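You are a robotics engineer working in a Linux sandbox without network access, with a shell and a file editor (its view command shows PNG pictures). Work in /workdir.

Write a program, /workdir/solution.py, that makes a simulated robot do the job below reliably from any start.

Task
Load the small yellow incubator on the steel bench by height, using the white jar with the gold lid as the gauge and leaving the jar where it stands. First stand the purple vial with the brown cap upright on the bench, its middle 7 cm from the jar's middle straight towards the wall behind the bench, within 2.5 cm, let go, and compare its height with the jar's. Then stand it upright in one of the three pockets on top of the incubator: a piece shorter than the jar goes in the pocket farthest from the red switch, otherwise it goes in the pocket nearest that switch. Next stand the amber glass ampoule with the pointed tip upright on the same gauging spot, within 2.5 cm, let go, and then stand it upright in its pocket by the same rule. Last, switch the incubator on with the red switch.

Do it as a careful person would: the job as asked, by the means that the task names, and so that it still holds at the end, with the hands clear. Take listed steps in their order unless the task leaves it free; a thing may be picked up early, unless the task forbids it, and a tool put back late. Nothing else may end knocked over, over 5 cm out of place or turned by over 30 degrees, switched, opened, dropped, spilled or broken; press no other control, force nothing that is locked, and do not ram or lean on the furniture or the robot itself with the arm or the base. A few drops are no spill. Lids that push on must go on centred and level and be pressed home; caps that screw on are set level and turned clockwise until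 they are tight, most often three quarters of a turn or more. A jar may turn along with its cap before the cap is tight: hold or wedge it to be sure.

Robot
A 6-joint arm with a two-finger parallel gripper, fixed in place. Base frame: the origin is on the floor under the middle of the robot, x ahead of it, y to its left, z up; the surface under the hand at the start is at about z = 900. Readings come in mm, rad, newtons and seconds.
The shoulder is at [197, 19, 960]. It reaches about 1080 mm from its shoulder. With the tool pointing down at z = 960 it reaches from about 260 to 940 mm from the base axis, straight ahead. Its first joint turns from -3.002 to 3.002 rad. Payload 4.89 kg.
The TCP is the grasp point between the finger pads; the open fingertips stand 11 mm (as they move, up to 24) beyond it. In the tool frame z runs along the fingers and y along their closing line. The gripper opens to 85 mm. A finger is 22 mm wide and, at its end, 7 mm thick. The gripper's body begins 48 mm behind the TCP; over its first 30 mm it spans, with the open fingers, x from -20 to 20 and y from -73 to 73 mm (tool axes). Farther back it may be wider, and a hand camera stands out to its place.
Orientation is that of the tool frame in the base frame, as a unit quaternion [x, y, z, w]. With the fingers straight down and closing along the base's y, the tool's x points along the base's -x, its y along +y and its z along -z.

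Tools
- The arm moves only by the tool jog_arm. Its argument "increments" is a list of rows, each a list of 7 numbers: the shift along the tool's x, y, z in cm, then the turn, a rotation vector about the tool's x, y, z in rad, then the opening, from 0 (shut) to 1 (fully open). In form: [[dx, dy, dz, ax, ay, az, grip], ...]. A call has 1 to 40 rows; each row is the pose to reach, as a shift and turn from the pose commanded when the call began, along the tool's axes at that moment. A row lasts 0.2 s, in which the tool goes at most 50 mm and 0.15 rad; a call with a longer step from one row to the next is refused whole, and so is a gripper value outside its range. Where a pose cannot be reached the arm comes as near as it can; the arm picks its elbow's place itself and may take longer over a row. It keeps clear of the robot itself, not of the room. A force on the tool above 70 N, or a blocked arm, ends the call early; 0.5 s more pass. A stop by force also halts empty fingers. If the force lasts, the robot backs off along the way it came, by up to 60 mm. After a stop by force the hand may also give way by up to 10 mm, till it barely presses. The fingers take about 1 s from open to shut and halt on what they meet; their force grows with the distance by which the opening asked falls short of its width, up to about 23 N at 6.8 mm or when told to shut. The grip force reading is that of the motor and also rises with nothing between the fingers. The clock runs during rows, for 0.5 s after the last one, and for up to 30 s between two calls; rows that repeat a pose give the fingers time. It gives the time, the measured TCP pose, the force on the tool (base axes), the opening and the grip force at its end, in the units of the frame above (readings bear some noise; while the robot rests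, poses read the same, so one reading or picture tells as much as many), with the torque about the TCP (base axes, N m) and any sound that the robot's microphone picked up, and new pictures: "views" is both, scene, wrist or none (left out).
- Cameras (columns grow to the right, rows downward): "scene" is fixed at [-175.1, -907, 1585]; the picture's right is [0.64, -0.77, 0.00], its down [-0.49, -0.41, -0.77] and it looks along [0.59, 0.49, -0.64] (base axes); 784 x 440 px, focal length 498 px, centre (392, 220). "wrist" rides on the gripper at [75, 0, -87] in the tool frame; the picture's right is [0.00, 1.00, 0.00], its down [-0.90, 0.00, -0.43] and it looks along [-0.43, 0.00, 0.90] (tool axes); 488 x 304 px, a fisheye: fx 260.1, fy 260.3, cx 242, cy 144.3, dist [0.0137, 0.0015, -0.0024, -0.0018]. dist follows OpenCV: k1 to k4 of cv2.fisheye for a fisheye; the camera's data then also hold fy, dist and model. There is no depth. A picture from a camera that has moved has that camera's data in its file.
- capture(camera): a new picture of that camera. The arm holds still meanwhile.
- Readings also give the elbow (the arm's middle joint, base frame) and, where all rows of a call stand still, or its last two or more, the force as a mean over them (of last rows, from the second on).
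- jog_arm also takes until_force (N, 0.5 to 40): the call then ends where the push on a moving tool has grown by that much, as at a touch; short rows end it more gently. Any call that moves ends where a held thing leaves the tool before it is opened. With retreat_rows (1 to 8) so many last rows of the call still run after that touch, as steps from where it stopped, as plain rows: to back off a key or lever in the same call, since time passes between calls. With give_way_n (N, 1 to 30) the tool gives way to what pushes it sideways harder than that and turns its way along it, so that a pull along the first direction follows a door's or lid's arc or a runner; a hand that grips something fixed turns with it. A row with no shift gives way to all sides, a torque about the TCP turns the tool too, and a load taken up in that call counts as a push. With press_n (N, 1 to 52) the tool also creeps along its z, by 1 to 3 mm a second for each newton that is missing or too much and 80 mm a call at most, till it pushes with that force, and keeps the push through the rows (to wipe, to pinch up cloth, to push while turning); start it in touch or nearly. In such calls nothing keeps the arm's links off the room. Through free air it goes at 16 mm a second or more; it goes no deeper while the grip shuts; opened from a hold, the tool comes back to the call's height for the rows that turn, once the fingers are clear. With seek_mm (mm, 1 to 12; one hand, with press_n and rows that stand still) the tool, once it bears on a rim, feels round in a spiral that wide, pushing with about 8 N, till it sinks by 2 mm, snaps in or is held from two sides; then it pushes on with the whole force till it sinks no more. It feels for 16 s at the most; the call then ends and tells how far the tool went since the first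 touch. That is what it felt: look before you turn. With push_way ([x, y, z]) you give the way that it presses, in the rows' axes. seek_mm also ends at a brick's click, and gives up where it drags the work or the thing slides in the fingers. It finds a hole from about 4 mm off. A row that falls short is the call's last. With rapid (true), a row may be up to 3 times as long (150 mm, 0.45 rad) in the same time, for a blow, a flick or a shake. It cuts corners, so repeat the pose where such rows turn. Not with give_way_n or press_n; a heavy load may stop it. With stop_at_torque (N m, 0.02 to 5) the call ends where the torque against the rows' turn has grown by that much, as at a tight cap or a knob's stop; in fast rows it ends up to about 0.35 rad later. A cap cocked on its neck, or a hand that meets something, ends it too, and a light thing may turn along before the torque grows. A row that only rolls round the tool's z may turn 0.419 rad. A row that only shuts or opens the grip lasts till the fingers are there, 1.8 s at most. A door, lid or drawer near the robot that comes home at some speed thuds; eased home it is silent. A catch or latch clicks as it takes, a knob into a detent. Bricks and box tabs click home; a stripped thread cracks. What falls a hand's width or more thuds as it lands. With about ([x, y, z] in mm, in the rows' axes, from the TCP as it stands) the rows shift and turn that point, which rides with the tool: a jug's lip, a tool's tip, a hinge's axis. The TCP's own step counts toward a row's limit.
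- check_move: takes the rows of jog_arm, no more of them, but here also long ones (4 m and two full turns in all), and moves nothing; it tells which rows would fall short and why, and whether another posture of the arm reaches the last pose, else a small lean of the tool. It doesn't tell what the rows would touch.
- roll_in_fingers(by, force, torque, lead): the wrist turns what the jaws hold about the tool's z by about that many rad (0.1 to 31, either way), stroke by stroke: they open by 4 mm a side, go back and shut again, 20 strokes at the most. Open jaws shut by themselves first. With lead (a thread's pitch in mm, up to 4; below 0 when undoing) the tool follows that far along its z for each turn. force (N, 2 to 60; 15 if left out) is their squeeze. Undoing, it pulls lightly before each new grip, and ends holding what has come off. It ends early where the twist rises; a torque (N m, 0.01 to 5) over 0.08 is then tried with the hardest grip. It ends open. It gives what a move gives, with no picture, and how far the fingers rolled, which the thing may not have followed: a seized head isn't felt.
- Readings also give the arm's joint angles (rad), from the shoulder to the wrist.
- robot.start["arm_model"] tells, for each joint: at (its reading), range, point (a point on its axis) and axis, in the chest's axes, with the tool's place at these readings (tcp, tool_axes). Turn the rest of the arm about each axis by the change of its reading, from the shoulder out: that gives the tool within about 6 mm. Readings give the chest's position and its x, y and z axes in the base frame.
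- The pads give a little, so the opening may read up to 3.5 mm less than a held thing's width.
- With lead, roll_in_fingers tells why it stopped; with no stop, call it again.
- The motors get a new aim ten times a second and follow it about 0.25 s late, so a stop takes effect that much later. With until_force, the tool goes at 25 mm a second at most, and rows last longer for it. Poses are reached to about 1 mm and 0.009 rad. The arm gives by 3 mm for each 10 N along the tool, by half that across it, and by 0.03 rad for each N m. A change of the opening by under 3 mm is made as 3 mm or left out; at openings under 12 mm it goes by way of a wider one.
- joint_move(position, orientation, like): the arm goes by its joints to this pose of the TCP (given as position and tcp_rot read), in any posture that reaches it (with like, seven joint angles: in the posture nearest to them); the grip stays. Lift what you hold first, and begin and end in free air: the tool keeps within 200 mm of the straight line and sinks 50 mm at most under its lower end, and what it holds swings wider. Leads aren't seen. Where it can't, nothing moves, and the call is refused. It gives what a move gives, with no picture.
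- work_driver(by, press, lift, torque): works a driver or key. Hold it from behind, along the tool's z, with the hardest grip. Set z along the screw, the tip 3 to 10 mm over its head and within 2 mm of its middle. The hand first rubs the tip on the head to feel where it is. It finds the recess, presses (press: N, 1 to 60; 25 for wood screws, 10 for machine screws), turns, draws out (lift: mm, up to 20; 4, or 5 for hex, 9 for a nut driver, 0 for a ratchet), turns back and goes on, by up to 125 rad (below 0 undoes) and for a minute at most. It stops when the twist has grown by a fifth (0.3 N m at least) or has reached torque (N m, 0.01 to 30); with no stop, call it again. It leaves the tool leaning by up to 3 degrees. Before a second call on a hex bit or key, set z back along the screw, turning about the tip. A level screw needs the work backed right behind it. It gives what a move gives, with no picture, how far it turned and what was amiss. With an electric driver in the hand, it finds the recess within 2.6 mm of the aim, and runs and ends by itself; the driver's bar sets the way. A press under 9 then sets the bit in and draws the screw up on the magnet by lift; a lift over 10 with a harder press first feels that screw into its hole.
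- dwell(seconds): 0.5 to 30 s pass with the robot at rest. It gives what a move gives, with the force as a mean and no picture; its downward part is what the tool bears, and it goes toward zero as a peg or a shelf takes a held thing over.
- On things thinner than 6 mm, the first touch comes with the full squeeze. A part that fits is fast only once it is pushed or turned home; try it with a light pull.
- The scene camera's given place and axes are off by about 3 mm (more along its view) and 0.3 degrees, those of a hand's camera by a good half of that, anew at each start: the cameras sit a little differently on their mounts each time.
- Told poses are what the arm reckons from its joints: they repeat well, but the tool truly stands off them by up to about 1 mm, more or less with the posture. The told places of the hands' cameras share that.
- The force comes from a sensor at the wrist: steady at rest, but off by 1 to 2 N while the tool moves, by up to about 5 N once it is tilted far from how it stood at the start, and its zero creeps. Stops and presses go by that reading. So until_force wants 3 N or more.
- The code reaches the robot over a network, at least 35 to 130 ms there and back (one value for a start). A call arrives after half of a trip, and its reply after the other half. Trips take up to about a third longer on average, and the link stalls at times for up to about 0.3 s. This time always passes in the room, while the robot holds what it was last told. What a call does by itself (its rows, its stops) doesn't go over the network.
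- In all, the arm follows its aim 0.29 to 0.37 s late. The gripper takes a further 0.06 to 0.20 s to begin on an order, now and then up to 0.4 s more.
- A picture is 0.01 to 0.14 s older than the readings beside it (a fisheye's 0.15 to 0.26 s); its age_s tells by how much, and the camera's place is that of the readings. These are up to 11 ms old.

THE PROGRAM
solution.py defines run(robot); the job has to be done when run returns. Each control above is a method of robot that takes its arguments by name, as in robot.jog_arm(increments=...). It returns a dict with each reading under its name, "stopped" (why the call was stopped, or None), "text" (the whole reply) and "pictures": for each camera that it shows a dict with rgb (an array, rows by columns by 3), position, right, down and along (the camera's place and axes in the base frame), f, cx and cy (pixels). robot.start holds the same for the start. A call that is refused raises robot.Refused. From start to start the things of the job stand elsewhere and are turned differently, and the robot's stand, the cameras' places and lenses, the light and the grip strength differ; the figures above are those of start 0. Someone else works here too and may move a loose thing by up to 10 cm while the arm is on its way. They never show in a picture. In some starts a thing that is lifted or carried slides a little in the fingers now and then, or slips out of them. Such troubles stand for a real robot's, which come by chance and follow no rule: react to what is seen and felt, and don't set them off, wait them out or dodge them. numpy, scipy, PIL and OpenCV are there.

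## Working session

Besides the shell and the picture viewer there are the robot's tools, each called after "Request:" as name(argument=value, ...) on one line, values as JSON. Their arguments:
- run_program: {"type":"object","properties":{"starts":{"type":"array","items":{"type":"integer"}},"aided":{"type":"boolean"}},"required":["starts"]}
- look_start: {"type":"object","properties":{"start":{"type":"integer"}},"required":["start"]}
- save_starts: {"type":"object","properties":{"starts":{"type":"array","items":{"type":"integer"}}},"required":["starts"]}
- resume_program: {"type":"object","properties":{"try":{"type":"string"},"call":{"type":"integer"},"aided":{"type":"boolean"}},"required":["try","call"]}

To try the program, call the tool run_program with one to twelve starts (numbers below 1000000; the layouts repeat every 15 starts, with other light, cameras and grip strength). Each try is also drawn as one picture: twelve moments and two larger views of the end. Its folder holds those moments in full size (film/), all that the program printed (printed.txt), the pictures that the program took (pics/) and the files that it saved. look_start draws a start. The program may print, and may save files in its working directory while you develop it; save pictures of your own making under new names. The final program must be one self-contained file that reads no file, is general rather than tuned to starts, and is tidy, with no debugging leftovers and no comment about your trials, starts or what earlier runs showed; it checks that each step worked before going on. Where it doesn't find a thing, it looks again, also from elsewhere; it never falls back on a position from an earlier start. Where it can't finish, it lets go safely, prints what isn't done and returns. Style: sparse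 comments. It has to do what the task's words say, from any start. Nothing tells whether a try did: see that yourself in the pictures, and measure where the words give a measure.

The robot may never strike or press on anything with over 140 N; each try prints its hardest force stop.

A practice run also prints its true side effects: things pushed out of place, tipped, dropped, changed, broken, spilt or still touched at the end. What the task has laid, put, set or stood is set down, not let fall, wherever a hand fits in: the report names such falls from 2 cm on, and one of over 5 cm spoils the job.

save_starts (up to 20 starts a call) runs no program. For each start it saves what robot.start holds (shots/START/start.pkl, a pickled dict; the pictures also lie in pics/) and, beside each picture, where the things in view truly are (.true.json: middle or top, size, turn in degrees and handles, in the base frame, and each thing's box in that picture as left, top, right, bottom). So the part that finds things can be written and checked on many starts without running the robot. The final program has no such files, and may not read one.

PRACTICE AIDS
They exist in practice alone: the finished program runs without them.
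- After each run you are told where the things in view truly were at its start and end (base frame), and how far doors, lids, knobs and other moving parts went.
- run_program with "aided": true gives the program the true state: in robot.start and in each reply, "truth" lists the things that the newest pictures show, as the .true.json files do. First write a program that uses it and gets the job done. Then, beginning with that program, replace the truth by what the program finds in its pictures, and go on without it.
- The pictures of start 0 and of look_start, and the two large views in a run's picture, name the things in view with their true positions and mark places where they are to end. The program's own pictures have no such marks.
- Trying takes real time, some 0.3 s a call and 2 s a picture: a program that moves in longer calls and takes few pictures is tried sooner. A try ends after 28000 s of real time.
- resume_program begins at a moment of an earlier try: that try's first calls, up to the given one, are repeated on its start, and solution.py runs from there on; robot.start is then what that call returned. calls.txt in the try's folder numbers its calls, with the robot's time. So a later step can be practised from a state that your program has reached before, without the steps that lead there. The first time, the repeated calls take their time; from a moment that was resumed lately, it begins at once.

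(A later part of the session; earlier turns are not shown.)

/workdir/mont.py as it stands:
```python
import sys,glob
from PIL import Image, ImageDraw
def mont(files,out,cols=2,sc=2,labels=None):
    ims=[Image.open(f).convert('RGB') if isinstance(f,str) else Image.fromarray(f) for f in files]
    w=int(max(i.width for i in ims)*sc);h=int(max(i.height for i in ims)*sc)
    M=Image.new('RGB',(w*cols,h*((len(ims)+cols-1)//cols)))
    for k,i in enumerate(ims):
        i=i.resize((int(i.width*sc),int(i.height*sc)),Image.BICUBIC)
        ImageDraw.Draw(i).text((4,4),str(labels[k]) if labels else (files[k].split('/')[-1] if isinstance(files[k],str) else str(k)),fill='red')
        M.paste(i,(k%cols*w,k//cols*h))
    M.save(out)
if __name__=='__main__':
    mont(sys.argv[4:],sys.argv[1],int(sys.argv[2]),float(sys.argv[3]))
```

Request:
run_program(starts=[100,101,102,103,104,105,106,107,108,109,110,111])

```text
start 100: the program ran to its end; ended at 224 s after 157 calls; force stops 0; side effects: none; picture: runs/018_start100/film.png
truly, at the start (base frame, mm): spore test vial middle [267.0, -369.0, 924.0], turned 164.0 degrees; sterilizing bench top top [488.0, -191.0, 900.0], turned -135.0 degrees; test incubator left pocket top [406.0, -655.0, 945.0], turned -135.0 degrees; lifting ampoule middle [317.0, -387.0, 928.0], turned -52.0 degrees; test incubator right pocket top [358.0, -703.0, 945.0], turned -135.0 degrees; test incubator power switch middle [300.0, -668.0, 942.0], turned to -7.0 degrees (shut -7.0, open 7.0); steam sterilizer dip tube middle [516.0, -460.0, 1034.0], slid to -0.0 (shut 0.0, open 110.0); sterilizer feed cup middle [516.0, -460.0, 945.0], turned 135.0 degrees; steam sterilizer program dial middle [548.0, -265.0, 1050.0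], turned to 0.0 degrees (shut 0.0, open 60.0); test incubator middle [366.0, -663.0, 933.0], turned -135.0 degrees; steam sterilizer start button middle [556.0, -273.0, 960.0], slid to -0.0 (shut 0.0, open 3.0); steam sterilizer door bolt middle [617.0, -199.0, 1135.0], slid to 0.0 (shut 0.0, open 30.0); lid of the jar of firming cream middle [71.0, -636.0, 948.0], turned 135.0 degrees; jar of firming cream middle [71.0, -636.0, 925.0], turned 135.0 degrees
truly, at the end (base frame, mm): spore test vial middle [405.0, -654.0, 969.0], turned 144.0 degrees; sterilizing bench top top [488.0, -191.0, 900.0], turned -135.0 degrees; test incubator left pocket top [406.0, -655.0, 945.0], turned -135.0 degrees; lifting ampoule middle [357.0, -703.0, 973.0], turned -75.0 degrees; test incubator right pocket top [358.0, -703.0, 945.0], turned -135.0 degrees; test incubator power switch middle [300.0, -668.0, 942.0], turned to 7.0 degrees (shut -7.0, open 7.0); lid of the jar of firming cream middle [71.0, -636.0, 948.0], turned 135.0 degrees; jar of firming cream middle [71.0, -636.0, 925.0], turned 135.0 degrees; test incubator middle [366.0, -663.0, 933.0], turned -135.0 degrees; steam sterilizer dip tube middle [516.0, -460.0, 1034.0], slid to -0.0 (shut 0.0, open 110.0); sterilizer feed cup middle [516.0, -460.0, 945.0], turned 135.0 degrees; sterilizing bench fourth stack top drawer middle [196.0, -601.0, 744.0], slid to 0.0 (shut 0.0, open 359.0); water still start button middle [98.0, -873.0, 935.0], slid to -0.0 (shut 0.0, open 3.0); steam sterilizer program dial middle [548.0, -265.0, 1050.0], turned to 0.0 degrees (shut 0.0, open 60.0); water still lid middle [196.0, -920.0, 1140.0], turned to -0.0 degrees (shut 0.0, open 100.0); water still middle [194.0, -916.0,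 1005.0], turned -135.0 degrees
truly, parts that move: test incubator power switch turns from -7 (shut) to 7 (open) degrees: -7 at the start, -7 to 7 on the way, 7 at the end; steam sterilizer dip tube slides from 0 (shut) to 110 (open) mm: -0 at the start, -0 to -0 on the way, -0 at the end; steam sterilizer program dial turns from 0 (shut) to 60 (open) degrees: 0 at the start, 0 to 0 on the way, 0 at the end; steam sterilizer start button slides from 0 (shut) to 3 (open) mm: -0 at the start, -0 to -0 on the way, -0 at the end; steam sterilizer door bolt slides from 0 (shut) to 30 (open) mm: 0 at the start, 0 to 0 on the way, 0 at the end; sterilizing bench fourth stack top drawer slides from 0 (shut) to 359 (open) mm: 0 at the start, 0 to 0 on the way, 0 at the end; water still lid turns from 0 (shut) to 100 (open) degrees: -0 at the start, -0 to -0 on the way, -0 at the end; water still start button slides from 0 (shut) to 3 (open) mm: -0 at the start, -0 to -0 on the way, -0 at the end
The vial measures 47.8 mm, the jar 55.6 mm.
The ampoule measures 55.9 mm, the jar 55.7 mm.
Both pieces are loaded and it is on.

start 101: the program ran to its end; ended at 228 s after 163 calls; force stops 0; side effects: none; picture: runs/018_start101/film.png
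truly, at the start (base frame, mm): spore test vial middle [362.0, -286.0, 924.0], turned -144.0 degrees; sterilizing bench top top [488.0, -191.0, 900.0], turned -135.0 degrees; test incubator left pocket top [406.0, -655.0, 945.0], turned -135.0 degrees; lifting ampoule middle [270.0, -266.0, 928.0], turned -95.0 degrees; test incubator right pocket top [358.0, -703.0, 945.0], turned -135.0 degrees; test incubator power switch middle [300.0, -668.0, 942.0], turned to -7.0 degrees (shut -7.0, open 7.0); lid of the jar of firming cream middle [71.0, -636.0, 948.0], turned 135.0 degrees; jar of firming cream middle [71.0, -636.0, 925.0], turned 135.0 degrees; glass beaker middle [-163.0, -884.0, 965.0], turned 135.0 degrees; water still start button middle [98.0, -873.0, 935.0], slid to -0.0 (shut 0.0, open 3.0); water still lid middle [196.0, -920.0, 1140.0], turned to -0.0 degrees (shut 0.0, open 100.0)
truly, at the end (base frame, mm): spore test vial middle [406.0, -655.0, 969.0], turned -162.0 degrees; sterilizing bench top top [488.0, -191.0, 900.0], turned -135.0 degrees; test incubator left pocket top [406.0, -655.0, 945.0], turned -135.0 degrees; lifting ampoule middle [357.0, -703.0, 973.0], turned -126.0 degrees; test incubator right pocket top [358.0, -703.0, 945.0], turned -135.0 degrees; test incubator power switch middle [300.0, -668.0, 942.0], turned to 7.0 degrees (shut -7.0, open 7.0); lid of the jar of firming cream middle [71.0, -636.0, 948.0], turned 135.0 degrees; jar of firming cream middle [71.0, -636.0, 925.0], turned 135.0 degrees; test incubator middle [366.0, -663.0, 933.0], turned -135.0 degrees; steam sterilizer dip tube middle [516.0, -460.0, 1034.0], slid to -0.0 (shut 0.0, open 110.0); sterilizer feed cup middle [516.0, -460.0, 945.0],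 turned 135.0 degrees; water still start button middle [98.0, -873.0, 935.0], slid to -0.0 (shut 0.0, open 3.0); water still lid middle [196.0, -920.0, 1140.0], turned to -0.0 degrees (shut 0.0, open 100.0); steam sterilizer program dial middle [548.0, -265.0, 1050.0], turned to 0.0 degrees (shut 0.0, open 60.0); water still middle [194.0, -916.0, 1005.0], turned -135.0 degrees; steam sterilizer start button middle [556.0, -273.0, 960.0], slid to -0.0 (shut 0.0, open 3.0)
truly, parts that move: test incubator power switch turns from -7 (shut) to 7 (open) degrees: -7 at the start, -7 to 7 on the way, 7 at the end; water still start button slides from 0 (shut) to 3 (open) mm: -0 at the start, -0 to -0 on the way, -0 at the end; water still lid turns from 0 (shut) to 100 (open) degrees: -0 at the start, -0 to -0 on the way, -0 at the end; steam sterilizer dip tube slides from 0 (shut) to 110 (open) mm: -0 at the start, -0 to -0 on the way, -0 at the end; sterilizing bench fourth stack top drawer slides from 0 (shut) to 359 (open) mm: 0 at the start, 0 to 0 on the way, 0 at the end; steam sterilizer program dial turns from 0 (shut) to 60 (open) degrees: 0 at the start, 0 to 0 on the way, 0 at the end; steam sterilizer start button slides from 0 (shut) to 3 (open) mm: -0 at the start, -0 to -0 on the way, -0 at the end; steam sterilizer door bolt slides from 0 (shut) to 30 (open) mm: 0 at the start, 0 to 0 on the way, 0 at the end
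The vial measures 48.3 mm, the jar 55.5 mm.
The ampoule measures 56.3 mm, the jar 55.6 mm.
Both pieces are loaded and it is on.

start 102: the program ran to its end; ended at 184 s after 860 calls; force stops 0; side effects: none; picture: runs/018_start102/film.png
truly, at the start (base frame, mm): spore test vial middle [273.0, -407.0, 924.0], turned 172.0 degrees; sterilizing bench top top [453.0, -226.0, 900.0], turned -135.0 degrees; test incubator left pocket top [371.0, -690.0, 945.0], turned -135.0 degrees; lifting ampoule middle [98.0, -504.0, 928.0], turned -145.0 degrees; test incubator right pocket top [322.0, -738.0, 945.0], turned -135.0 degrees; test incubator power switch middle [265.0, -703.0, 942.0], turned to -7.0 degrees (shut -7.0, open 7.0); steam sterilizer program dial middle [513.0, -301.0, 1050.0], turned to 0.0 degrees (shut 0.0, open 60.0); steam sterilizer door bolt middle [581.0, -235.0, 1135.0], slid to 0.0 (shut 0.0, open 30.0); steam sterilizer dip tube middle [481.0, -495.0, 1034.0], slid to -0.0 (shut 0.0, open 110.0); steam sterilizer start button middle [521.0, -309.0, 960.0], slid to -0.0 (shut 0.0, open 3.0); sterilizer feed cup middle [481.0, -495.0, 945.0], turned 135.0 degrees; steam sterilizer door middle [679.0, -167.0, 1051.0], turned to 0.0 degrees (shut 0.0, open 105.0); steam sterilizer middle [719.0, -371.0, 1045.0], turned -135.0 degrees
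truly, at the end (base frame, mm): spore test vial middle [273.0, -407.0, 924.0], turned 172.0 degrees; sterilizing bench top top [453.0, -226.0, 900.0], turned -135.0 degrees; test incubator left pocket top [371.0, -690.0, 945.0], turned -135.0 degrees; lifting ampoule middle [98.0, -504.0, 928.0], turned -145.0 degrees; test incubator right pocket top [322.0, -738.0, 945.0], turned -135.0 degrees; test incubator power switch middle [265.0, -703.0, 942.0], turned to -7.0 degrees (shut -7.0, open 7.0); steam sterilizer program dial middle [513.0, -301.0, 1050.0], turned to 0.0 degrees (shut 0.0, open 60.0); steam sterilizer dip tube middle [481.0, -495.0, 1034.0], slid to -0.0 (shut 0.0, open 110.0); steam sterilizer door bolt middle [581.0, -235.0, 1135.0], slid to 0.0 (shut 0.0, open 30.0); steam sterilizer start button middle [521.0, -309.0, 960.0], slid to -0.0 (shut 0.0, open 3.0); sterilizer feed cup middle [481.0, -495.0, 945.0], turned 135.0 degrees
truly, parts that move: test incubator power switch turns from -7 (shut) to 7 (open) degrees: -7 at the start, -7 to -7 on the way, -7 at the end; steam sterilizer program dial turns from 0 (shut) to 60 (open) degrees: 0 at the start, 0 to 0 on the way, 0 at the end; steam sterilizer door bolt slides from 0 (shut) to 30 (open) mm: 0 at the start, 0 to 0 on the way, 0 at the end; steam sterilizer dip tube slides from 0 (shut) to 110 (open) mm: -0 at the start, -0 to -0 on the way, -0 at the end; steam sterilizer start button slides from 0 (shut) to 3 (open) mm: -0 at the start, -0 to -0 on the way, -0 at the end; steam sterilizer door turns from 0 (shut) to 105 (open) degrees: 0 at the start, 0 to 0 on the way, 0 at the end
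Setback: the bench's edge isn't to be seen
Setback: the bench's edge isn't to be seen
Setback: the bench's edge isn't to be seen
Setback: the bench's edge isn't to be seen
Setback: the bench's edge isn't to be seen
Setback: the bench's edge isn't to be seen
Setback: the bench's edge isn't to be seen
Setback: the bench's edge isn't to be seen
Setback: the bench's edge isn't to be seen
Setback: the bench's edge isn't to be seen
Not done: finding the incubator, the jar and the wall; checking the hand camera; gauging the vial; loading the vial; gauging the ampoule; loading the ampoule; checking the pockets; switching on; checking the pockets again

start 103: the program ran to its end; ended at 304 s after 214 calls; force stops 0; side effects: none; picture: runs/018_start103/film.png
truly, at the start (base frame, mm): spore test vial middle [347.0, -384.0, 924.0], turned -34.0 degrees; sterilizing bench top top [523.0, -226.0, 900.0], turned -135.0 degrees; test incubator left pocket top [441.0, -690.0, 945.0], turned -135.0 degrees; lifting ampoule middle [294.0, -591.0, 928.0], turned -151.0 degrees; test incubator right pocket top [393.0, -738.0, 945.0], turned -135.0 degrees; test incubator power switch middle [335.0, -703.0, 942.0], turned to -7.0 degrees (shut -7.0, open 7.0); steam sterilizer door bolt middle [652.0, -235.0, 1135.0], slid to 0.0 (shut 0.0, open 30.0); steam sterilizer program dial middle [584.0, -301.0, 1050.0], turned to 0.0 degrees (shut 0.0, open 60.0); steam sterilizer start button middle [592.0, -309.0, 960.0], slid to -0.0 (shut 0.0, open 3.0); steam sterilizer door middle [750.0, -167.0, 1051.0], turned to 0.0 degrees (shut 0.0, open 105.0); steam sterilizer dip tube middle [552.0, -495.0, 1034.0], slid to -0.0 (shut 0.0, open 110.0); steam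 sterilizer middle [789.0, -371.0, 1045.0], turned -135.0 degrees; sterilizer feed cup middle [552.0, -495.0, 945.0], turned 135.0 degrees
truly, at the end (base frame, mm): spore test vial middle [441.0, -689.0, 969.0], turned 2.0 degrees; sterilizing bench top top [523.0, -226.0, 900.0], turned -135.0 degrees; test incubator left pocket top [441.0, -690.0, 945.0], turned -135.0 degrees; lifting ampoule middle [393.0, -739.0, 973.0], turned -177.0 degrees; test incubator right pocket top [393.0, -738.0, 945.0], turned -135.0 degrees; test incubator power switch middle [335.0, -703.0, 942.0], turned to 7.0 degrees (shut -7.0, open 7.0); lid of the jar of firming cream middle [106.0, -672.0, 948.0], turned 135.0 degrees; jar of firming cream middle [106.0, -672.0, 925.0], turned 135.0 degrees; test incubator middle [401.0, -698.0, 933.0], turned -135.0 degrees; steam sterilizer dip tube middle [552.0, -495.0, 1034.0], slid to -0.0 (shut 0.0, open 110.0); sterilizer feed cup middle [552.0, -495.0, 945.0], turned 135.0 degrees; water still start button middle [133.0, -908.0, 935.0], slid to -0.0 (shut 0.0, open 3.0); water still lid middle [231.0, -956.0, 1140.0], turned to -0.0 degrees (shut 0.0, open 100.0); water still middle [230.0, -951.0, 1005.0], turned -135.0 degrees; steam sterilizer start button middle [592.0, -309.0, 960.0], slid to -0.0 (shut 0.0, open 3.0); test incubator cord middle [529.0, -852.0, 920.0]
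truly, parts that move: test incubator power switch turns from -7 (shut) to 7 (open) degrees: -7 at the start, -7 to 7 on the way, 7 at the end; steam sterilizer door bolt slides from 0 (shut) to 30 (open) mm: 0 at the start, 0 to 0 on the way, 0 at the end; steam sterilizer program dial turns from 0 (shut) to 60 (open) degrees: 0 at the start, 0 to 0 on the way, 0 at the end; steam sterilizer start button slides from 0 (shut) to 3 (open) mm: -0 at the start, -0 to -0 on the way, -0 at the end; steam sterilizer door turns from 0 (shut) to 105 (open) degrees: 0 at the start, 0 to 0 on the way, 0 at the end; steam sterilizer dip tube slides from 0 (shut) to 110 (open) mm: -0 at the start, -0 to -0 on the way, -0 at the end; sterilizing bench fourth stack top drawer slides from 0 (shut) to 359 (open) mm: 0 at the start, 0 to 0 on the way, 0 at the end; water still lid turns from 0 (shut) to 100 (open) degrees: -0 at the start, -0 to -0 on the way, -0 at the end
Setback: stopped in row 9: the held thing left the tool
The vial measures 47.5 mm, the jar 55.1 mm.
The ampoule measures 55.6 mm, the jar 55.3 mm.
Both pieces are loaded and it is on.

start 104: the program ran to its end; ended at 234 s after 165 calls; force stops 0; side effects: none; picture: runs/018_start104/film.png
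truly, at the start (base frame, mm): spore test vial middle [463.0, -279.0, 924.0], turned -136.0 degrees; sterilizing bench top top [559.0, -191.0, 900.0], turned -135.0 degrees; test incubator left pocket top [477.0, -655.0, 945.0], turned -135.0 degrees; lifting ampoule middle [552.0, -189.0, 928.0], turned 121.0 degrees; test incubator right pocket top [429.0, -703.0, 945.0], turned -135.0 degrees; test incubator power switch middle [371.0, -668.0, 942.0], turned to -7.0 degrees (shut -7.0, open 7.0); steam sterilizer program dial middle [619.0, -265.0, 1050.0], turned to 0.0 degrees (shut 0.0, open 60.0); steam sterilizer dip tube middle [587.0, -460.0, 1034.0], slid to -0.0 (shut 0.0, open 110.0); steam sterilizer start button middle [627.0, -273.0, 960.0], slid to -0.0 (shut 0.0, open 3.0); sterilizer feed cup middle [587.0, -460.0, 945.0], turned 135.0 degrees; steam sterilizer door middle [785.0, -132.0, 1051.0], turned to 0.0 degrees (shut 0.0, open 105.0); steam sterilizer middle [825.0, -335.0, 1045.0], turned -135.0 degrees; sterilizing bench third stack top drawer middle [618.0, -250.0, 744.0], slid to 0.0 (shut 0.0, open 359.0); test incubator middle [437.0, -663.0, 933.0], turned -135.0 degrees
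truly, at the end (base frame, mm): spore test vial middle [476.0, -655.0, 969.0], turned -141.0 degrees; sterilizing bench top top [559.0, -191.0, 900.0], turned -135.0 degrees; test incubator left pocket top [477.0, -655.0, 945.0], turned -135.0 degrees; lifting ampoule middle [428.0, -703.0, 973.0], turned 90.0 degrees; test incubator right pocket top [429.0, -703.0, 945.0], turned -135.0 degrees; test incubator power switch middle [371.0, -668.0, 942.0], turned to 7.0 degrees (shut -7.0, open 7.0); lid of the jar of firming cream middle [141.0, -636.0, 948.0], turned 135.0 degrees; jar of firming cream middle [141.0, -636.0, 925.0], turned 135.0 degrees; test incubator middle [437.0, -663.0, 933.0], turned -135.0 degrees; steam sterilizer dip tube middle [587.0, -460.0, 1034.0], slid to -0.0 (shut 0.0, open 110.0); sterilizer feed cup middle [587.0, -460.0, 945.0], turned 135.0 degrees; sterilizing bench fourth stack top drawer middle [267.0, -601.0, 744.0], slid to 0.0 (shut 0.0, open 359.0); water still start button middle [169.0, -873.0, 935.0], slid to -0.0 (shut 0.0, open 3.0); steam sterilizer program dial middle [619.0, -265.0, 1050.0], turned to 0.0 degrees (shut 0.0, open 60.0); water still lid middle [266.0, -920.0, 1140.0], turned to -0.0 degrees (shut 0.0, open 100.0); water still middle [265.0, -916.0, 1005.0], turned -135.0 degrees
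truly, parts that move: test incubator power switch turns from -7 (shut) to 7 (open) degrees: -7 at the start, -7 to 7 on the way, 7 at the end; steam sterilizer program dial turns from 0 (shut) to 60 (open) degrees: 0 at the start, 0 to 0 on the way, 0 at the end; steam sterilizer dip tube slides from 0 (shut) to 110 (open) mm: -0 at the start, -0 to -0 on the way, -0 at the end; steam sterilizer start button slides from 0 (shut) to 3 (open) mm: -0 at the start, -0 to -0 on the way, -0 at the end; steam sterilizer door turns from 0 (shut) to 105 (open) degrees: 0 at the start, 0 to 0 on the way, 0 at the end; sterilizing bench third stack top drawer slides from 0 (shut) to 359 (open) mm: 0 at the start, 0 to 0 on the way, 0 at the end; sterilizing bench fourth stack top drawer slides from 0 (shut) to 359 (open) mm: 0 at the start, 0 to 0 on the way, 0 at the end; water still lid turns from 0 (shut) to 100 (open) degrees: -0 at the start, -0 to -0 on the way, -0 at the end
The vial measures 47.7 mm, the jar 55.2 mm.
The ampoule measures 55.2 mm, the jar 55.6 mm.
Both pieces are loaded and it is on.

start 105: the program ran to its end; ended at 226 s after 157 calls; force stops 0; side effects: none; picture: runs/018_start105/film.png
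truly, at the start (base frame, mm): spore test vial middle [333.0, -428.0, 924.0], turned -89.0 degrees; sterilizing bench top top [523.0, -226.0, 900.0], turned -135.0 degrees; test incubator left pocket top [441.0, -690.0, 945.0], turned -135.0 degrees; lifting ampoule middle [513.0, -322.0, 928.0], turned -132.0 degrees; test incubator right pocket top [393.0, -738.0, 945.0], turned -135.0 degrees; test incubator power switch middle [335.0, -703.0, 942.0], turned to -7.0 degrees (shut -7.0, open 7.0); steam sterilizer program dial middle [584.0, -301.0, 1050.0], turned to 0.0 degrees (shut 0.0, open 60.0); steam sterilizer door bolt middle [652.0, -235.0, 1135.0], slid to 0.0 (shut 0.0, open 30.0); steam sterilizer dip tube middle [552.0, -495.0, 1034.0], slid to -0.0 (shut 0.0, open 110.0); steam sterilizer start button middle [592.0, -309.0, 960.0], slid to -0.0 (shut 0.0, open 3.0); sterilizer feed cup middle [552.0, -495.0, 945.0], turned 135.0 degrees; steam sterilizer door middle [750.0, -167.0, 1051.0], turned to 0.0 degrees (shut 0.0, open 105.0); steam sterilizer middle [789.0, -371.0, 1045.0], turned -135.0 degrees
truly, at the end (base frame, mm): spore test vial middle [441.0, -690.0, 969.0], turned -113.0 degrees; sterilizing bench top top [523.0, -226.0, 900.0], turned -135.0 degrees; test incubator left pocket top [441.0, -690.0, 945.0], turned -135.0 degrees; lifting ampoule middle [393.0, -739.0, 973.0], turned -155.0 degrees; test incubator right pocket top [393.0, -738.0, 945.0], turned -135.0 degrees; test incubator power switch middle [335.0, -703.0, 942.0], turned to 7.0 degrees (shut -7.0, open 7.0); lid of the jar of firming cream middle [106.0, -672.0, 948.0], turned 135.0 degrees; jar of firming cream middle [106.0, -672.0, 925.0], turned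 135.0 degrees; test incubator middle [401.0, -698.0, 933.0], turned -135.0 degrees; steam sterilizer dip tube middle [552.0, -495.0, 1034.0], slid to -0.0 (shut 0.0, open 110.0); sterilizer feed cup middle [552.0, -495.0, 945.0], turned 135.0 degrees; sterilizing bench fourth stack top drawer middle [232.0, -636.0, 744.0], slid to 0.0 (shut 0.0, open 359.0); water still start button middle [133.0, -908.0, 935.0], slid to -0.0 (shut 0.0, open 3.0); water still lid middle [231.0, -956.0, 1140.0], turned to -0.0 degrees (shut 0.0, open 100.0); water still middle [230.0, -951.0, 1005.0], turned -135.0 degrees; steam sterilizer start button middle [592.0, -309.0, 960.0], slid to -0.0 (shut 0.0, open 3.0)
truly, parts that move: test incubator power switch turns from -7 (shut) to 7 (open) degrees: -7 at the start, -7 to 7 on the way, 7 at the end; steam sterilizer program dial turns from 0 (shut) to 60 (open) degrees: 0 at the start, 0 to 0 on the way, 0 at the end; steam sterilizer door bolt slides from 0 (shut) to 30 (open) mm: 0 at the start, 0 to 0 on the way, 0 at the end; steam sterilizer dip tube slides from 0 (shut) to 110 (open) mm: -0 at the start, -0 to -0 on the way, -0 at the end; steam sterilizer start button slides from 0 (shut) to 3 (open) mm: -0 at the start, -0 to -0 on the way, -0 at the end; steam sterilizer door turns from 0 (shut) to 105 (open) degrees: 0 at the start, 0 to 0 on the way, 0 at the end; sterilizing bench fourth stack top drawer slides from 0 (shut) to 359 (open) mm: 0 at the start, 0 to 0 on the way, 0 at the end; water still lid turns from 0 (shut) to 100 (open) degrees: -0 at the start, -0 to -0 on the way, -0 at the end
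The vial measures 47.5 mm, the jar 54.5 mm.
The ampoule measures 55.0 mm, the jar 54.9 mm.
Both pieces are loaded and it is on.

start 106: the program ran to its end; ended at 209 s after 151 calls; force stops 0; side effects: none; picture: runs/018_start106/film.png
truly, at the start (base frame, mm): spore test vial middle [244.0, -442.0, 924.0], turned 74.0 degrees; sterilizing bench top top [488.0, -191.0, 900.0], turned -135.0 degrees; test incubator left pocket top [406.0, -655.0, 945.0], turned -135.0 degrees; lifting ampoule middle [177.0, -541.0, 928.0], turned 47.0 degrees; test incubator right pocket top [358.0, -703.0, 945.0], turned -135.0 degrees; test incubator power switch middle [300.0, -668.0, 942.0], turned to -7.0 degrees (shut -7.0, open 7.0); steam sterilizer door bolt middle [617.0, -199.0, 1135.0], slid to 0.0 (shut 0.0, open 30.0); steam sterilizer program dial middle [548.0, -265.0, 1050.0], turned to 0.0 degrees (shut 0.0, open 60.0); steam sterilizer start button middle [556.0, -273.0, 960.0], slid to -0.0 (shut 0.0, open 3.0); steam sterilizer dip tube middle [516.0, -460.0, 1034.0], slid to -0.0 (shut 0.0, open 110.0); steam sterilizer door middle [715.0, -132.0, 1051.0], turned to 0.0 degrees (shut 0.0, open 105.0); steam sterilizer middle [754.0, -335.0, 1045.0], turned -135.0 degrees; sterilizer feed cup middle [516.0, -460.0, 945.0], turned 135.0 degrees
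truly, at the end (base frame, mm): spore test vial middle [406.0, -655.0, 969.0], turned 69.0 degrees; sterilizing bench top top [488.0, -191.0, 900.0], turned -135.0 degrees; test incubator left pocket top [406.0, -655.0, 945.0], turned -135.0 degrees; lifting ampoule middle [357.0, -703.0, 973.0], turned 20.0 degrees; test incubator right pocket top [358.0, -703.0, 945.0], turned -135.0 degrees; test incubator power switch middle [300.0, -668.0, 942.0], turned to 7.0 degrees (shut -7.0, open 7.0); lid of the jar of firming cream middle [71.0, -636.0, 948.0], turned 135.0 degrees; jar of firming cream middle [71.0, -636.0, 925.0], turned 135.0 degrees; test incubator middle [366.0, -663.0, 933.0], turned -135.0 degrees; steam sterilizer dip tube middle [516.0, -460.0, 1034.0], slid to -0.0 (shut 0.0, open 110.0); sterilizer feed cup middle [516.0, -460.0, 945.0], turned 135.0 degrees; water still start button middle [98.0, -873.0, 935.0], slid to -0.0 (shut 0.0, open 3.0); water still lid middle [196.0, -920.0, 1140.0], turned to -0.0 degrees (shut 0.0, open 100.0); steam sterilizer program dial middle [548.0, -265.0, 1050.0], turned to 0.0 degrees (shut 0.0, open 60.0); water still middle [194.0, -916.0, 1005.0], turned -135.0 degrees; steam sterilizer start button middle [556.0, -273.0, 960.0], slid to -0.0 (shut 0.0, open 3.0)
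truly, parts that move: test incubator power switch turns from -7 (shut) to 7 (open) degrees: -7 at the start, -7 to 7 on the way, 7 at the end; steam sterilizer door bolt slides from 0 (shut) to 30 (open) mm: 0 at the start, 0 to 0 on the way, 0 at the end; steam sterilizer program dial turns from 0 (shut) to 60 (open) degrees: 0 at the start, 0 to 0 on the way, 0 at the end; steam sterilizer start button slides from 0 (shut) to 3 (open) mm: -0 at the start, -0 to -0 on the way, -0 at the end; steam sterilizer dip tube slides from 0 (shut) to 110 (open) mm: -0 at the start, -0 to -0 on the way, -0 at the end; steam sterilizer door turns from 0 (shut) to 105 (open) degrees: 0 at the start, 0 to 0 on the way, 0 at the end; sterilizing bench fourth stack top drawer slides from 0 (shut) to 359 (open) mm: 0 at the start, 0 to 0 on the way, 0 at the end; water still lid turns from 0 (shut) to 100 (open) degrees: -0 at the start, -0 to -0 on the way, -0 at the end
The vial measures 48.2 mm, the jar 55.2 mm.
The ampoule measures 56.0 mm, the jar 55.3 mm.
Both pieces are loaded and it is on.

start 107: the program ran to its end; ended at 220 s after 159 calls; force stops 0; side effects: none; picture: runs/018_start107/film.png
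truly, at the start (base frame, mm): spore test vial middle [387.0, -367.0, 924.0], turned 116.0 degrees; sterilizing bench top top [523.0, -226.0, 900.0], turned -135.0 degrees; test incubator left pocket top [441.0, -690.0, 945.0], turned -135.0 degrees; lifting ampoule middle [325.0, -501.0, 928.0], turned 108.0 degrees; test incubator right pocket top [393.0, -738.0, 945.0], turned -135.0 degrees; test incubator power switch middle [335.0, -703.0, 942.0], turned to -7.0 degrees (shut -7.0, open 7.0); steam sterilizer program dial middle [584.0, -301.0, 1050.0], turned to 0.0 degrees (shut 0.0, open 60.0); steam sterilizer door bolt middle [652.0, -235.0, 1135.0], slid to 0.0 (shut 0.0, open 30.0); steam sterilizer start button middle [592.0, -309.0, 960.0], slid to -0.0 (shut 0.0, open 3.0); steam sterilizer dip tube middle [552.0, -495.0, 1034.0], slid to -0.0 (shut 0.0, open 110.0); steam sterilizer door middle [750.0, -167.0, 1051.0], turned to 0.0 degrees (shut 0.0, open 105.0); sterilizer feed cup middle [552.0, -495.0, 945.0], turned 135.0 degrees; steam sterilizer middle [789.0, -371.0, 1045.0], turned -135.0 degrees
truly, at the end (base frame, mm): spore test vial middle [441.0, -690.0, 969.0], turned 91.0 degrees; sterilizing bench top top [523.0, -226.0, 900.0], turned -135.0 degrees; test incubator left pocket top [441.0, -690.0, 945.0], turned -135.0 degrees; lifting ampoule middle [393.0, -738.0, 973.0], turned 89.0 degrees; test incubator right pocket top [393.0, -738.0, 945.0], turned -135.0 degrees; test incubator power switch middle [336.0, -703.0, 942.0], turned to 7.0 degrees (shut -7.0, open 7.0); lid of the jar of firming cream middle [106.0, -672.0, 948.0], turned 135.0 degrees; jar of firming cream middle [106.0, -672.0, 925.0], turned 135.0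 degrees; test incubator middle [401.0, -698.0, 933.0], turned -135.0 degrees; steam sterilizer dip tube middle [552.0, -495.0, 1034.0], slid to -0.0 (shut 0.0, open 110.0); sterilizer feed cup middle [552.0, -495.0, 945.0], turned 135.0 degrees; water still start button middle [133.0, -908.0, 935.0], slid to -0.0 (shut 0.0, open 3.0); water still lid middle [231.0, -956.0, 1140.0], turned to -0.0 degrees (shut 0.0, open 100.0); steam sterilizer program dial middle [584.0, -301.0, 1050.0], turned to 0.0 degrees (shut 0.0, open 60.0); water still middle [230.0, -951.0, 1005.0], turned -135.0 degrees; steam sterilizer start button middle [592.0, -309.0, 960.0], slid to -0.0 (shut 0.0, open 3.0)
truly, parts that move: test incubator power switch turns from -7 (shut) to 7 (open) degrees: -7 at the start, -7 to 7 on the way, 7 at the end; steam sterilizer program dial turns from 0 (shut) to 60 (open) degrees: 0 at the start, 0 to 0 on the way, 0 at the end; steam sterilizer door bolt slides from 0 (shut) to 30 (open) mm: 0 at the start, 0 to 0 on the way, 0 at the end; steam sterilizer start button slides from 0 (shut) to 3 (open) mm: -0 at the start, -0 to -0 on the way, -0 at the end; steam sterilizer dip tube slides from 0 (shut) to 110 (open) mm: -0 at the start, -0 to -0 on the way, -0 at the end; steam sterilizer door turns from 0 (shut) to 105 (open) degrees: 0 at the start, 0 to 0 on the way, 0 at the end; sterilizing bench fourth stack top drawer slides from 0 (shut) to 359 (open) mm: 0 at the start, 0 to 0 on the way, 0 at the end; water still lid turns from 0 (shut) to 100 (open) degrees: -0 at the start, -0 to -0 on the way, -0 at the end
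The vial measures 48.7 mm, the jar 55.8 mm.
The ampoule measures 56.5 mm, the jar 55.9 mm.
Both pieces are loaded and it is on.

start 108: the program ran to its end; ended at 218 s after 159 calls; force stops 0; side effects: none; picture: runs/018_start108/film.png
truly, at the start (base frame, mm): spore test vial middle [378.0, -379.0, 924.0], turned 111.0 degrees; sterilizing bench top top [523.0, -226.0, 900.0], turned -135.0 degrees; test incubator left pocket top [441.0, -690.0, 945.0], turned -135.0 degrees; lifting ampoule middle [368.0, -465.0, 928.0], turned -77.0 degrees; test incubator right pocket top [393.0, -738.0, 945.0], turned -135.0 degrees; test incubator power switch middle [335.0, -703.0, 942.0], turned to -7.0 degrees (shut -7.0, open 7.0); steam sterilizer dip tube middle [552.0, -495.0, 1034.0], slid to -0.0 (shut 0.0, open 110.0); steam sterilizer start button middle [592.0, -309.0, 960.0], slid to -0.0 (shut 0.0, open 3.0); sterilizer feed cup middle [552.0, -495.0, 945.0], turned 135.0 degrees; steam sterilizer door bolt middle [652.0, -235.0, 1135.0], slid to 0.0 (shut 0.0, open 30.0); lid of the jar of firming cream middle [106.0, -672.0, 948.0], turned 135.0 degrees; jar of firming cream middle [106.0, -672.0, 925.0], turned 135.0 degrees; test incubator middle [401.0, -698.0, 933.0], turned -135.0 degrees
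truly, at the end (base frame, mm): spore test vial middle [441.0, -688.0, 969.0], turned 86.0 degrees; sterilizing bench top top [523.0, -226.0, 900.0], turned -135.0 degrees; test incubator left pocket top [441.0, -690.0, 945.0], turned -135.0 degrees; lifting ampoule middle [393.0, -739.0, 973.0], turned -101.0 degrees; test incubator right pocket top [393.0, -738.0, 945.0], turned -135.0 degrees; test incubator power switch middle [335.0, -703.0, 942.0], turned to 7.0 degrees (shut -7.0, open 7.0); lid of the jar of firming cream middle [106.0, -672.0, 948.0], turned 135.0 degrees; jar of firming cream middle [106.0, -672.0, 925.0], turned 135.0 degrees; test incubator middle [401.0, -698.0, 933.0], turned -135.0 degrees; steam sterilizer dip tube middle [552.0, -495.0, 1034.0], slid to -0.0 (shut 0.0, open 110.0); sterilizer feed cup middle [552.0, -495.0, 945.0], turned 135.0 degrees; sterilizing bench fourth stack top drawer middle [232.0, -636.0, 744.0], slid to 0.0 (shut 0.0, open 359.0); water still start button middle [133.0, -908.0, 935.0], slid to -0.0 (shut 0.0, open 3.0); water still lid middle [231.0, -956.0, 1140.0], turned to -0.0 degrees (shut 0.0, open 100.0); water still middle [230.0, -951.0, 1005.0], turned -135.0 degrees; steam sterilizer start button middle [592.0, -309.0, 960.0], slid to -0.0 (shut 0.0, open 3.0)
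truly, parts that move: test incubator power switch turns from -7 (shut) to 7 (open) degrees: -7 at the start, -7 to 7 on the way, 7 at the end; steam sterilizer dip tube slides from 0 (shut) to 110 (open) mm: -0 at the start, -0 to -0 on the way, -0 at the end; steam sterilizer start button slides from 0 (shut) to 3 (open) mm: -0 at the start, -0 to -0 on the way, -0 at the end; steam sterilizer door bolt slides from 0 (shut) to 30 (open) mm: 0 at the start, 0 to 0 on the way, 0 at the end; sterilizing bench fourth stack top drawer slides from 0 (shut) to 359 (open) mm: 0 at the start, 0 to 0 on the way, 0 at the end; steam sterilizer program dial turns from 0 (shut) to 60 (open) degrees: 0 at the start, 0 to 0 on the way, 0 at the end; water still lid turns from 0 (shut) to 100 (open) degrees: -0 at the start, -0 to -0 on the way, -0 at the end; water still start button slides from 0 (shut) to 3 (open) mm: -0 at the start, -0 to -0 on the way, -0 at the end
The vial measures 48.1 mm, the jar 55.3 mm.
The ampoule measures 55.7 mm, the jar 55.5 mm.
Both pieces are loaded and it is on.

start 109: the program ran to its end; ended at 231 s after 160 calls; force stops 0; side effects: none; picture: runs/018_start109/film.png
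truly, at the start (base frame, mm): spore test vial middle [326.0, -459.0, 924.0], turned 167.0 degrees; sterilizing bench top top [559.0, -262.0, 900.0], turned -135.0 degrees; test incubator left pocket top [477.0, -725.0, 945.0], turned -135.0 degrees; lifting ampoule middle [290.0, -516.0, 928.0], turned -13.0 degrees; test incubator right pocket top [429.0, -774.0, 945.0], turned -135.0 degrees; test incubator power switch middle [371.0, -738.0, 942.0], turned to -7.0 degrees (shut -7.0, open 7.0); lid of the jar of firming cream middle [141.0, -707.0, 948.0], turned 135.0 degrees; jar of firming cream middle [141.0, -707.0, 925.0], turned 135.0 degrees
truly, at the end (base frame, mm): spore test vial middle [477.0, -726.0, 969.0], turned 162.0 degrees; sterilizing bench top top [559.0, -262.0, 900.0], turned -135.0 degrees; test incubator left pocket top [477.0, -726.0, 945.0], turned -134.0 degrees; lifting ampoule middle [429.0, -775.0, 973.0], turned -42.0 degrees; test incubator right pocket top [429.0, -774.0, 945.0], turned -134.0 degrees; test incubator power switch middle [371.0, -740.0, 942.0], turned to 7.0 degrees (shut -7.0, open 7.0); lid of the jar of firming cream middle [141.0, -707.0, 948.0], turned 135.0 degrees; jar of firming cream middle [141.0, -707.0, 925.0], turned 135.0 degrees; test incubator middle [437.0, -734.0, 933.0], turned -134.0 degrees; steam sterilizer dip tube middle [587.0, -530.0, 1034.0], slid to -0.0 (shut 0.0, open 110.0); sterilizer feed cup middle [587.0, -530.0, 945.0], turned 135.0 degrees; sterilizing bench fourth stack top drawer middle [267.0, -671.0, 744.0], slid to 0.0 (shut 0.0, open 359.0); water still start button middle [169.0, -944.0, 935.0], slid to -0.0 (shut 0.0, open 3.0); water still lid middle [266.0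, -991.0, 1140.0], turned to -0.0 degrees (shut 0.0, open 100.0); water still middle [265.0, -986.0, 1005.0], turned -135.0 degrees; steam sterilizer start button middle [627.0, -344.0, 960.0], slid to -0.0 (shut 0.0, open 3.0)
truly, parts that move: test incubator power switch turns from -7 (shut) to 7 (open) degrees: -7 at the start, -7 to 7 on the way, 7 at the end; steam sterilizer dip tube slides from 0 (shut) to 110 (open) mm: -0 at the start, -0 to -0 on the way, -0 at the end; sterilizing bench fourth stack top drawer slides from 0 (shut) to 359 (open) mm: 0 at the start, 0 to 0 on the way, 0 at the end; steam sterilizer start button slides from 0 (shut) to 3 (open) mm: -0 at the start, -0 to -0 on the way, -0 at the end; steam sterilizer program dial turns from 0 (shut) to 60 (open) degrees: 0 at the start, 0 to 0 on the way, 0 at the end; water still lid turns from 0 (shut) to 100 (open) degrees: -0 at the start, -0 to -0 on the way, -0 at the end; water still start button slides from 0 (shut) to 3 (open) mm: -0 at the start, -0 to -0 on the way, -0 at the end; sterilizing bench third stack top drawer slides from 0 (shut) to 359 (open) mm: 0 at the start, 0 to 0 on the way, 0 at the end
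The vial measures 47.7 mm, the jar 55.2 mm.
The ampoule measures 55.6 mm, the jar 55.3 mm.
Both pieces are loaded and it is on.

start 110: the program ran to its end; ended at 212 s after 163 calls; force stops 0; side effects: none; picture: runs/018_start110/film.png
truly, at the start (base frame, mm): spore test vial middle [250.0, -431.0, 924.0], turned 77.0 degrees; test incubator left pocket top [406.0, -655.0, 945.0], turned -135.0 degrees; lifting ampoule middle [159.0, -377.0, 928.0], turned 16.0 degrees; test incubator right pocket top [358.0, -703.0, 945.0], turned -135.0 degrees; test incubator power switch middle [300.0, -668.0, 942.0], turned to -7.0 degrees (shut -7.0, open 7.0); glass beaker middle [-163.0, -884.0, 965.0], turned 135.0 degrees; lid of the jar of firming cream middle [71.0, -636.0, 948.0], turned 135.0 degrees; jar of firming cream middle [71.0, -636.0, 925.0], turned 135.0 degrees; water still start button middle [98.0, -873.0, 935.0], slid to -0.0 (shut 0.0, open 3.0); water still lid middle [196.0, -920.0, 1140.0], turned to -0.0 degrees (shut 0.0, open 100.0)
truly, at the end (base frame, mm): spore test vial middle [405.0, -654.0, 969.0], turned 72.0 degrees; sterilizing bench top top [488.0, -191.0, 900.0], turned -135.0 degrees; test incubator left pocket top [406.0, -655.0, 945.0], turned -135.0 degrees; lifting ampoule middle [356.0, -704.0, 973.0], turned -10.0 degrees; test incubator right pocket top [358.0, -703.0, 945.0], turned -135.0 degrees; test incubator power switch middle [300.0, -668.0, 942.0], turned to 7.0 degrees (shut -7.0, open 7.0); lid of the jar of firming cream middle [71.0, -636.0, 948.0], turned 135.0 degrees; jar of firming cream middle [71.0, -636.0, 925.0], turned 135.0 degrees; test incubator middle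 [366.0, -663.0, 933.0], turned -135.0 degrees; steam sterilizer dip tube middle [516.0, -460.0, 1034.0], slid to -0.0 (shut 0.0, open 110.0); sterilizer feed cup middle [516.0, -460.0, 945.0], turned 135.0 degrees; sterilizing bench fourth stack top drawer middle [196.0, -601.0, 744.0], slid to 0.0 (shut 0.0, open 359.0); water still start button middle [98.0, -873.0, 935.0], slid to -0.0 (shut 0.0, open 3.0); water still lid middle [196.0, -920.0, 1140.0], turned to -0.0 degrees (shut 0.0, open 100.0); water still middle [194.0, -916.0, 1005.0], turned -135.0 degrees; steam sterilizer start button middle [556.0, -273.0, 960.0], slid to -0.0 (shut 0.0, open 3.0)
truly, parts that move: test incubator power switch turns from -7 (shut) to 7 (open) degrees: -7 at the start, -7 to 7 on the way, 7 at the end; water still start button slides from 0 (shut) to 3 (open) mm: -0 at the start, -0 to -0 on the way, -0 at the end; water still lid turns from 0 (shut) to 100 (open) degrees: -0 at the start, -0 to -0 on the way, -0 at the end; sterilizing bench fourth stack top drawer slides from 0 (shut) to 359 (open) mm: 0 at the start, 0 to 0 on the way, 0 at the end; steam sterilizer program dial turns from 0 (shut) to 60 (open) degrees: 0 at the start, 0 to 0 on the way, 0 at the end; steam sterilizer dip tube slides from 0 (shut) to 110 (open) mm: -0 at the start, -0 to -0 on the way, -0 at the end; steam sterilizer start button slides from 0 (shut) to 3 (open) mm: -0 at the start, -0 to -0 on the way, -0 at the end; sterilizing bench third stack top drawer slides from 0 (shut) to 359 (open) mm: 0 at the start, 0 to 0 on the way, 0 at the end
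The vial measures 48.3 mm, the jar 55.7 mm.
The ampoule measures 57.1 mm, the jar 56.2 mm.
Both pieces are loaded and it is on.

start 111: the program ran to its end; ended at 207 s after 157 calls; force stops 0; side effects: none; picture: runs/018_start111/film.png
truly, at the start (base frame, mm): spore test vial middle [389.0, -420.0, 924.0], turned 135.0 degrees; sterilizing bench top top [523.0, -297.0, 900.0], turned -135.0 degrees; test incubator left pocket top [441.0, -761.0, 945.0], turned -135.0 degrees; lifting ampoule middle [174.0, -498.0, 928.0], turned -81.0 degrees; test incubator right pocket top [393.0, -809.0, 945.0], turned -135.0 degrees; test incubator power switch middle [335.0, -774.0, 942.0], turned to -7.0 degrees (shut -7.0, open 7.0); lid of the jar of firming cream middle [106.0, -742.0, 948.0], turned 135.0 degrees; jar of firming cream middle [106.0, -742.0, 925.0], turned 135.0 degrees
truly, at the end (base frame, mm): spore test vial middle [442.0, -761.0, 969.0], turned 111.0 degrees; sterilizing bench top top [523.0, -297.0, 900.0], turned -135.0 degrees; test incubator left pocket top [441.0, -761.0, 945.0], turned -135.0 degrees; lifting ampoule middle [393.0, -810.0, 973.0], turned -107.0 degrees; test incubator right pocket top [394.0, -809.0, 945.0], turned -135.0 degrees; test incubator power switch middle [336.0, -774.0, 942.0], turned to 7.0 degrees (shut -7.0, open 7.0); lid of the jar of firming cream middle [106.0, -742.0, 948.0], turned 135.0 degrees; jar of firming cream middle [106.0, -742.0, 925.0], turned 135.0 degrees; test incubator middle [402.0, -769.0, 933.0], turned -135.0 degrees; steam sterilizer dip tube middle [552.0, -566.0, 1034.0], slid to -0.0 (shut 0.0, open 110.0); sterilizer feed cup middle [552.0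, -566.0, 945.0], turned 135.0 degrees; water still start button middle [133.0, -979.0, 935.0], slid to -0.0 (shut 0.0, open 3.0); water still lid middle [231.0, -1026.0, 1140.0], turned to -0.0 degrees (shut 0.0, open 100.0); steam sterilizer program dial middle [584.0, -371.0, 1050.0], turned to 0.0 degrees (shut 0.0, open 60.0); water still middle [230.0, -1022.0, 1005.0], turned -135.0 degrees; steam sterilizer start button middle [592.0, -379.0, 960.0], slid to -0.0 (shut 0.0, open 3.0)
truly, parts that move: test incubator power switch turns from -7 (shut) to 7 (open) degrees: -7 at the start, -7 to 7 on the way, 7 at the end; steam sterilizer dip tube slides from 0 (shut) to 110 (open) mm: -0 at the start, -0 to -0 on the way, -0 at the end; sterilizing bench fourth stack top drawer slides from 0 (shut) to 359 (open) mm: 0 at the start, 0 to 0 on the way, 0 at the end; steam sterilizer program dial turns from 0 (shut) to 60 (open) degrees: 0 at the start, 0 to 0 on the way, 0 at the end; water still lid turns from 0 (shut) to 100 (open) degrees: -0 at the start, -0 to -0 on the way, -0 at the end; water still start button slides from 0 (shut) to 3 (open) mm: -0 at the start, -0 to -0 on the way, -0 at the end; steam sterilizer start button slides from 0 (shut) to 3 (open) mm: -0 at the start, -0 to -0 on the way, -0 at the end; steam sterilizer door bolt slides from 0 (shut) to 30 (open) mm: 0 at the start, 0 to 0 on the way, 0 at the end
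The vial measures 48.5 mm, the jar 55.1 mm.
The ampoule measures 56.6 mm, the jar 55.2 mm.
Both pieces are loaded and it is on.
```

```bash
cd /workdir && ls runs/018_start102 runs/018_start102/pics | head -30; head -40 runs/018_start102/calls.txt | cut -c1-220; cat show.py
```

```text
runs/018_start102:
calls.txt
film
film.png
pics
printed.txt
solution.py

runs/018_start102/pics:
000_scene.json
000_scene.png
000_wrist.json
000_wrist.png
001_scene.json
001_scene.png
013_wrist.json
013_wrist.png
026_wrist.json
026_wrist.png
038_wrist.json
038_wrist.png
051_wrist.json
051_wrist.png
063_wrist.json
063_wrist.png
075_wrist.json
075_wrist.png
088_wrist.json
088_wrist.png
090_scene.json
1 0.1 s capture
2 1.3 s check_move
3 1.4 s check_move
4 1.5 s check_move
5 1.6 s check_move
6 1.7 s check_move
7 1.8 s check_move
8 1.9 s check_move
9 1.9 s check_move
10 2.0 s check_move
11 2.1 s check_move
12 3.8 s jog_arm
13 3.9 s capture
14 4.3 s check_move
15 4.4 s check_move
16 4.5 s check_move
17 4.6 s check_move
18 4.7 s check_move
19 4.8 s check_move
20 4.9 s check_move
21 5.0 s check_move
22 5.0 s check_move
23 5.1 s check_move
24 6.0 s jog_arm
25 6.1 s capture
26 6.5 s check_move
27 6.6 s check_move
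28 6.7 s check_move
29 6.8 s check_move
30 6.9 s check_move
31 7.0 s check_move
32 7.1 s check_move
33 7.2 s check_move
34 7.3 s check_move
35 7.4 s check_move
36 8.3 s jog_arm
37 8.4 s capture
38 8.8 s check_move
39 8.8 s check_move
40 8.9 s check_move
import pickle,sys
from mont import mont
L=pickle.load(open(sys.argv[1]+'/log.pkl','rb'))
idx=eval(sys.argv[2])
mont([L[i]['pic']['rgb'] for i in idx],'v/a.png',int(sys.argv[3]),float(sys.argv[4]),[f"{i} {L[i]['tag']}" for i in idx])
print(len(L))
```

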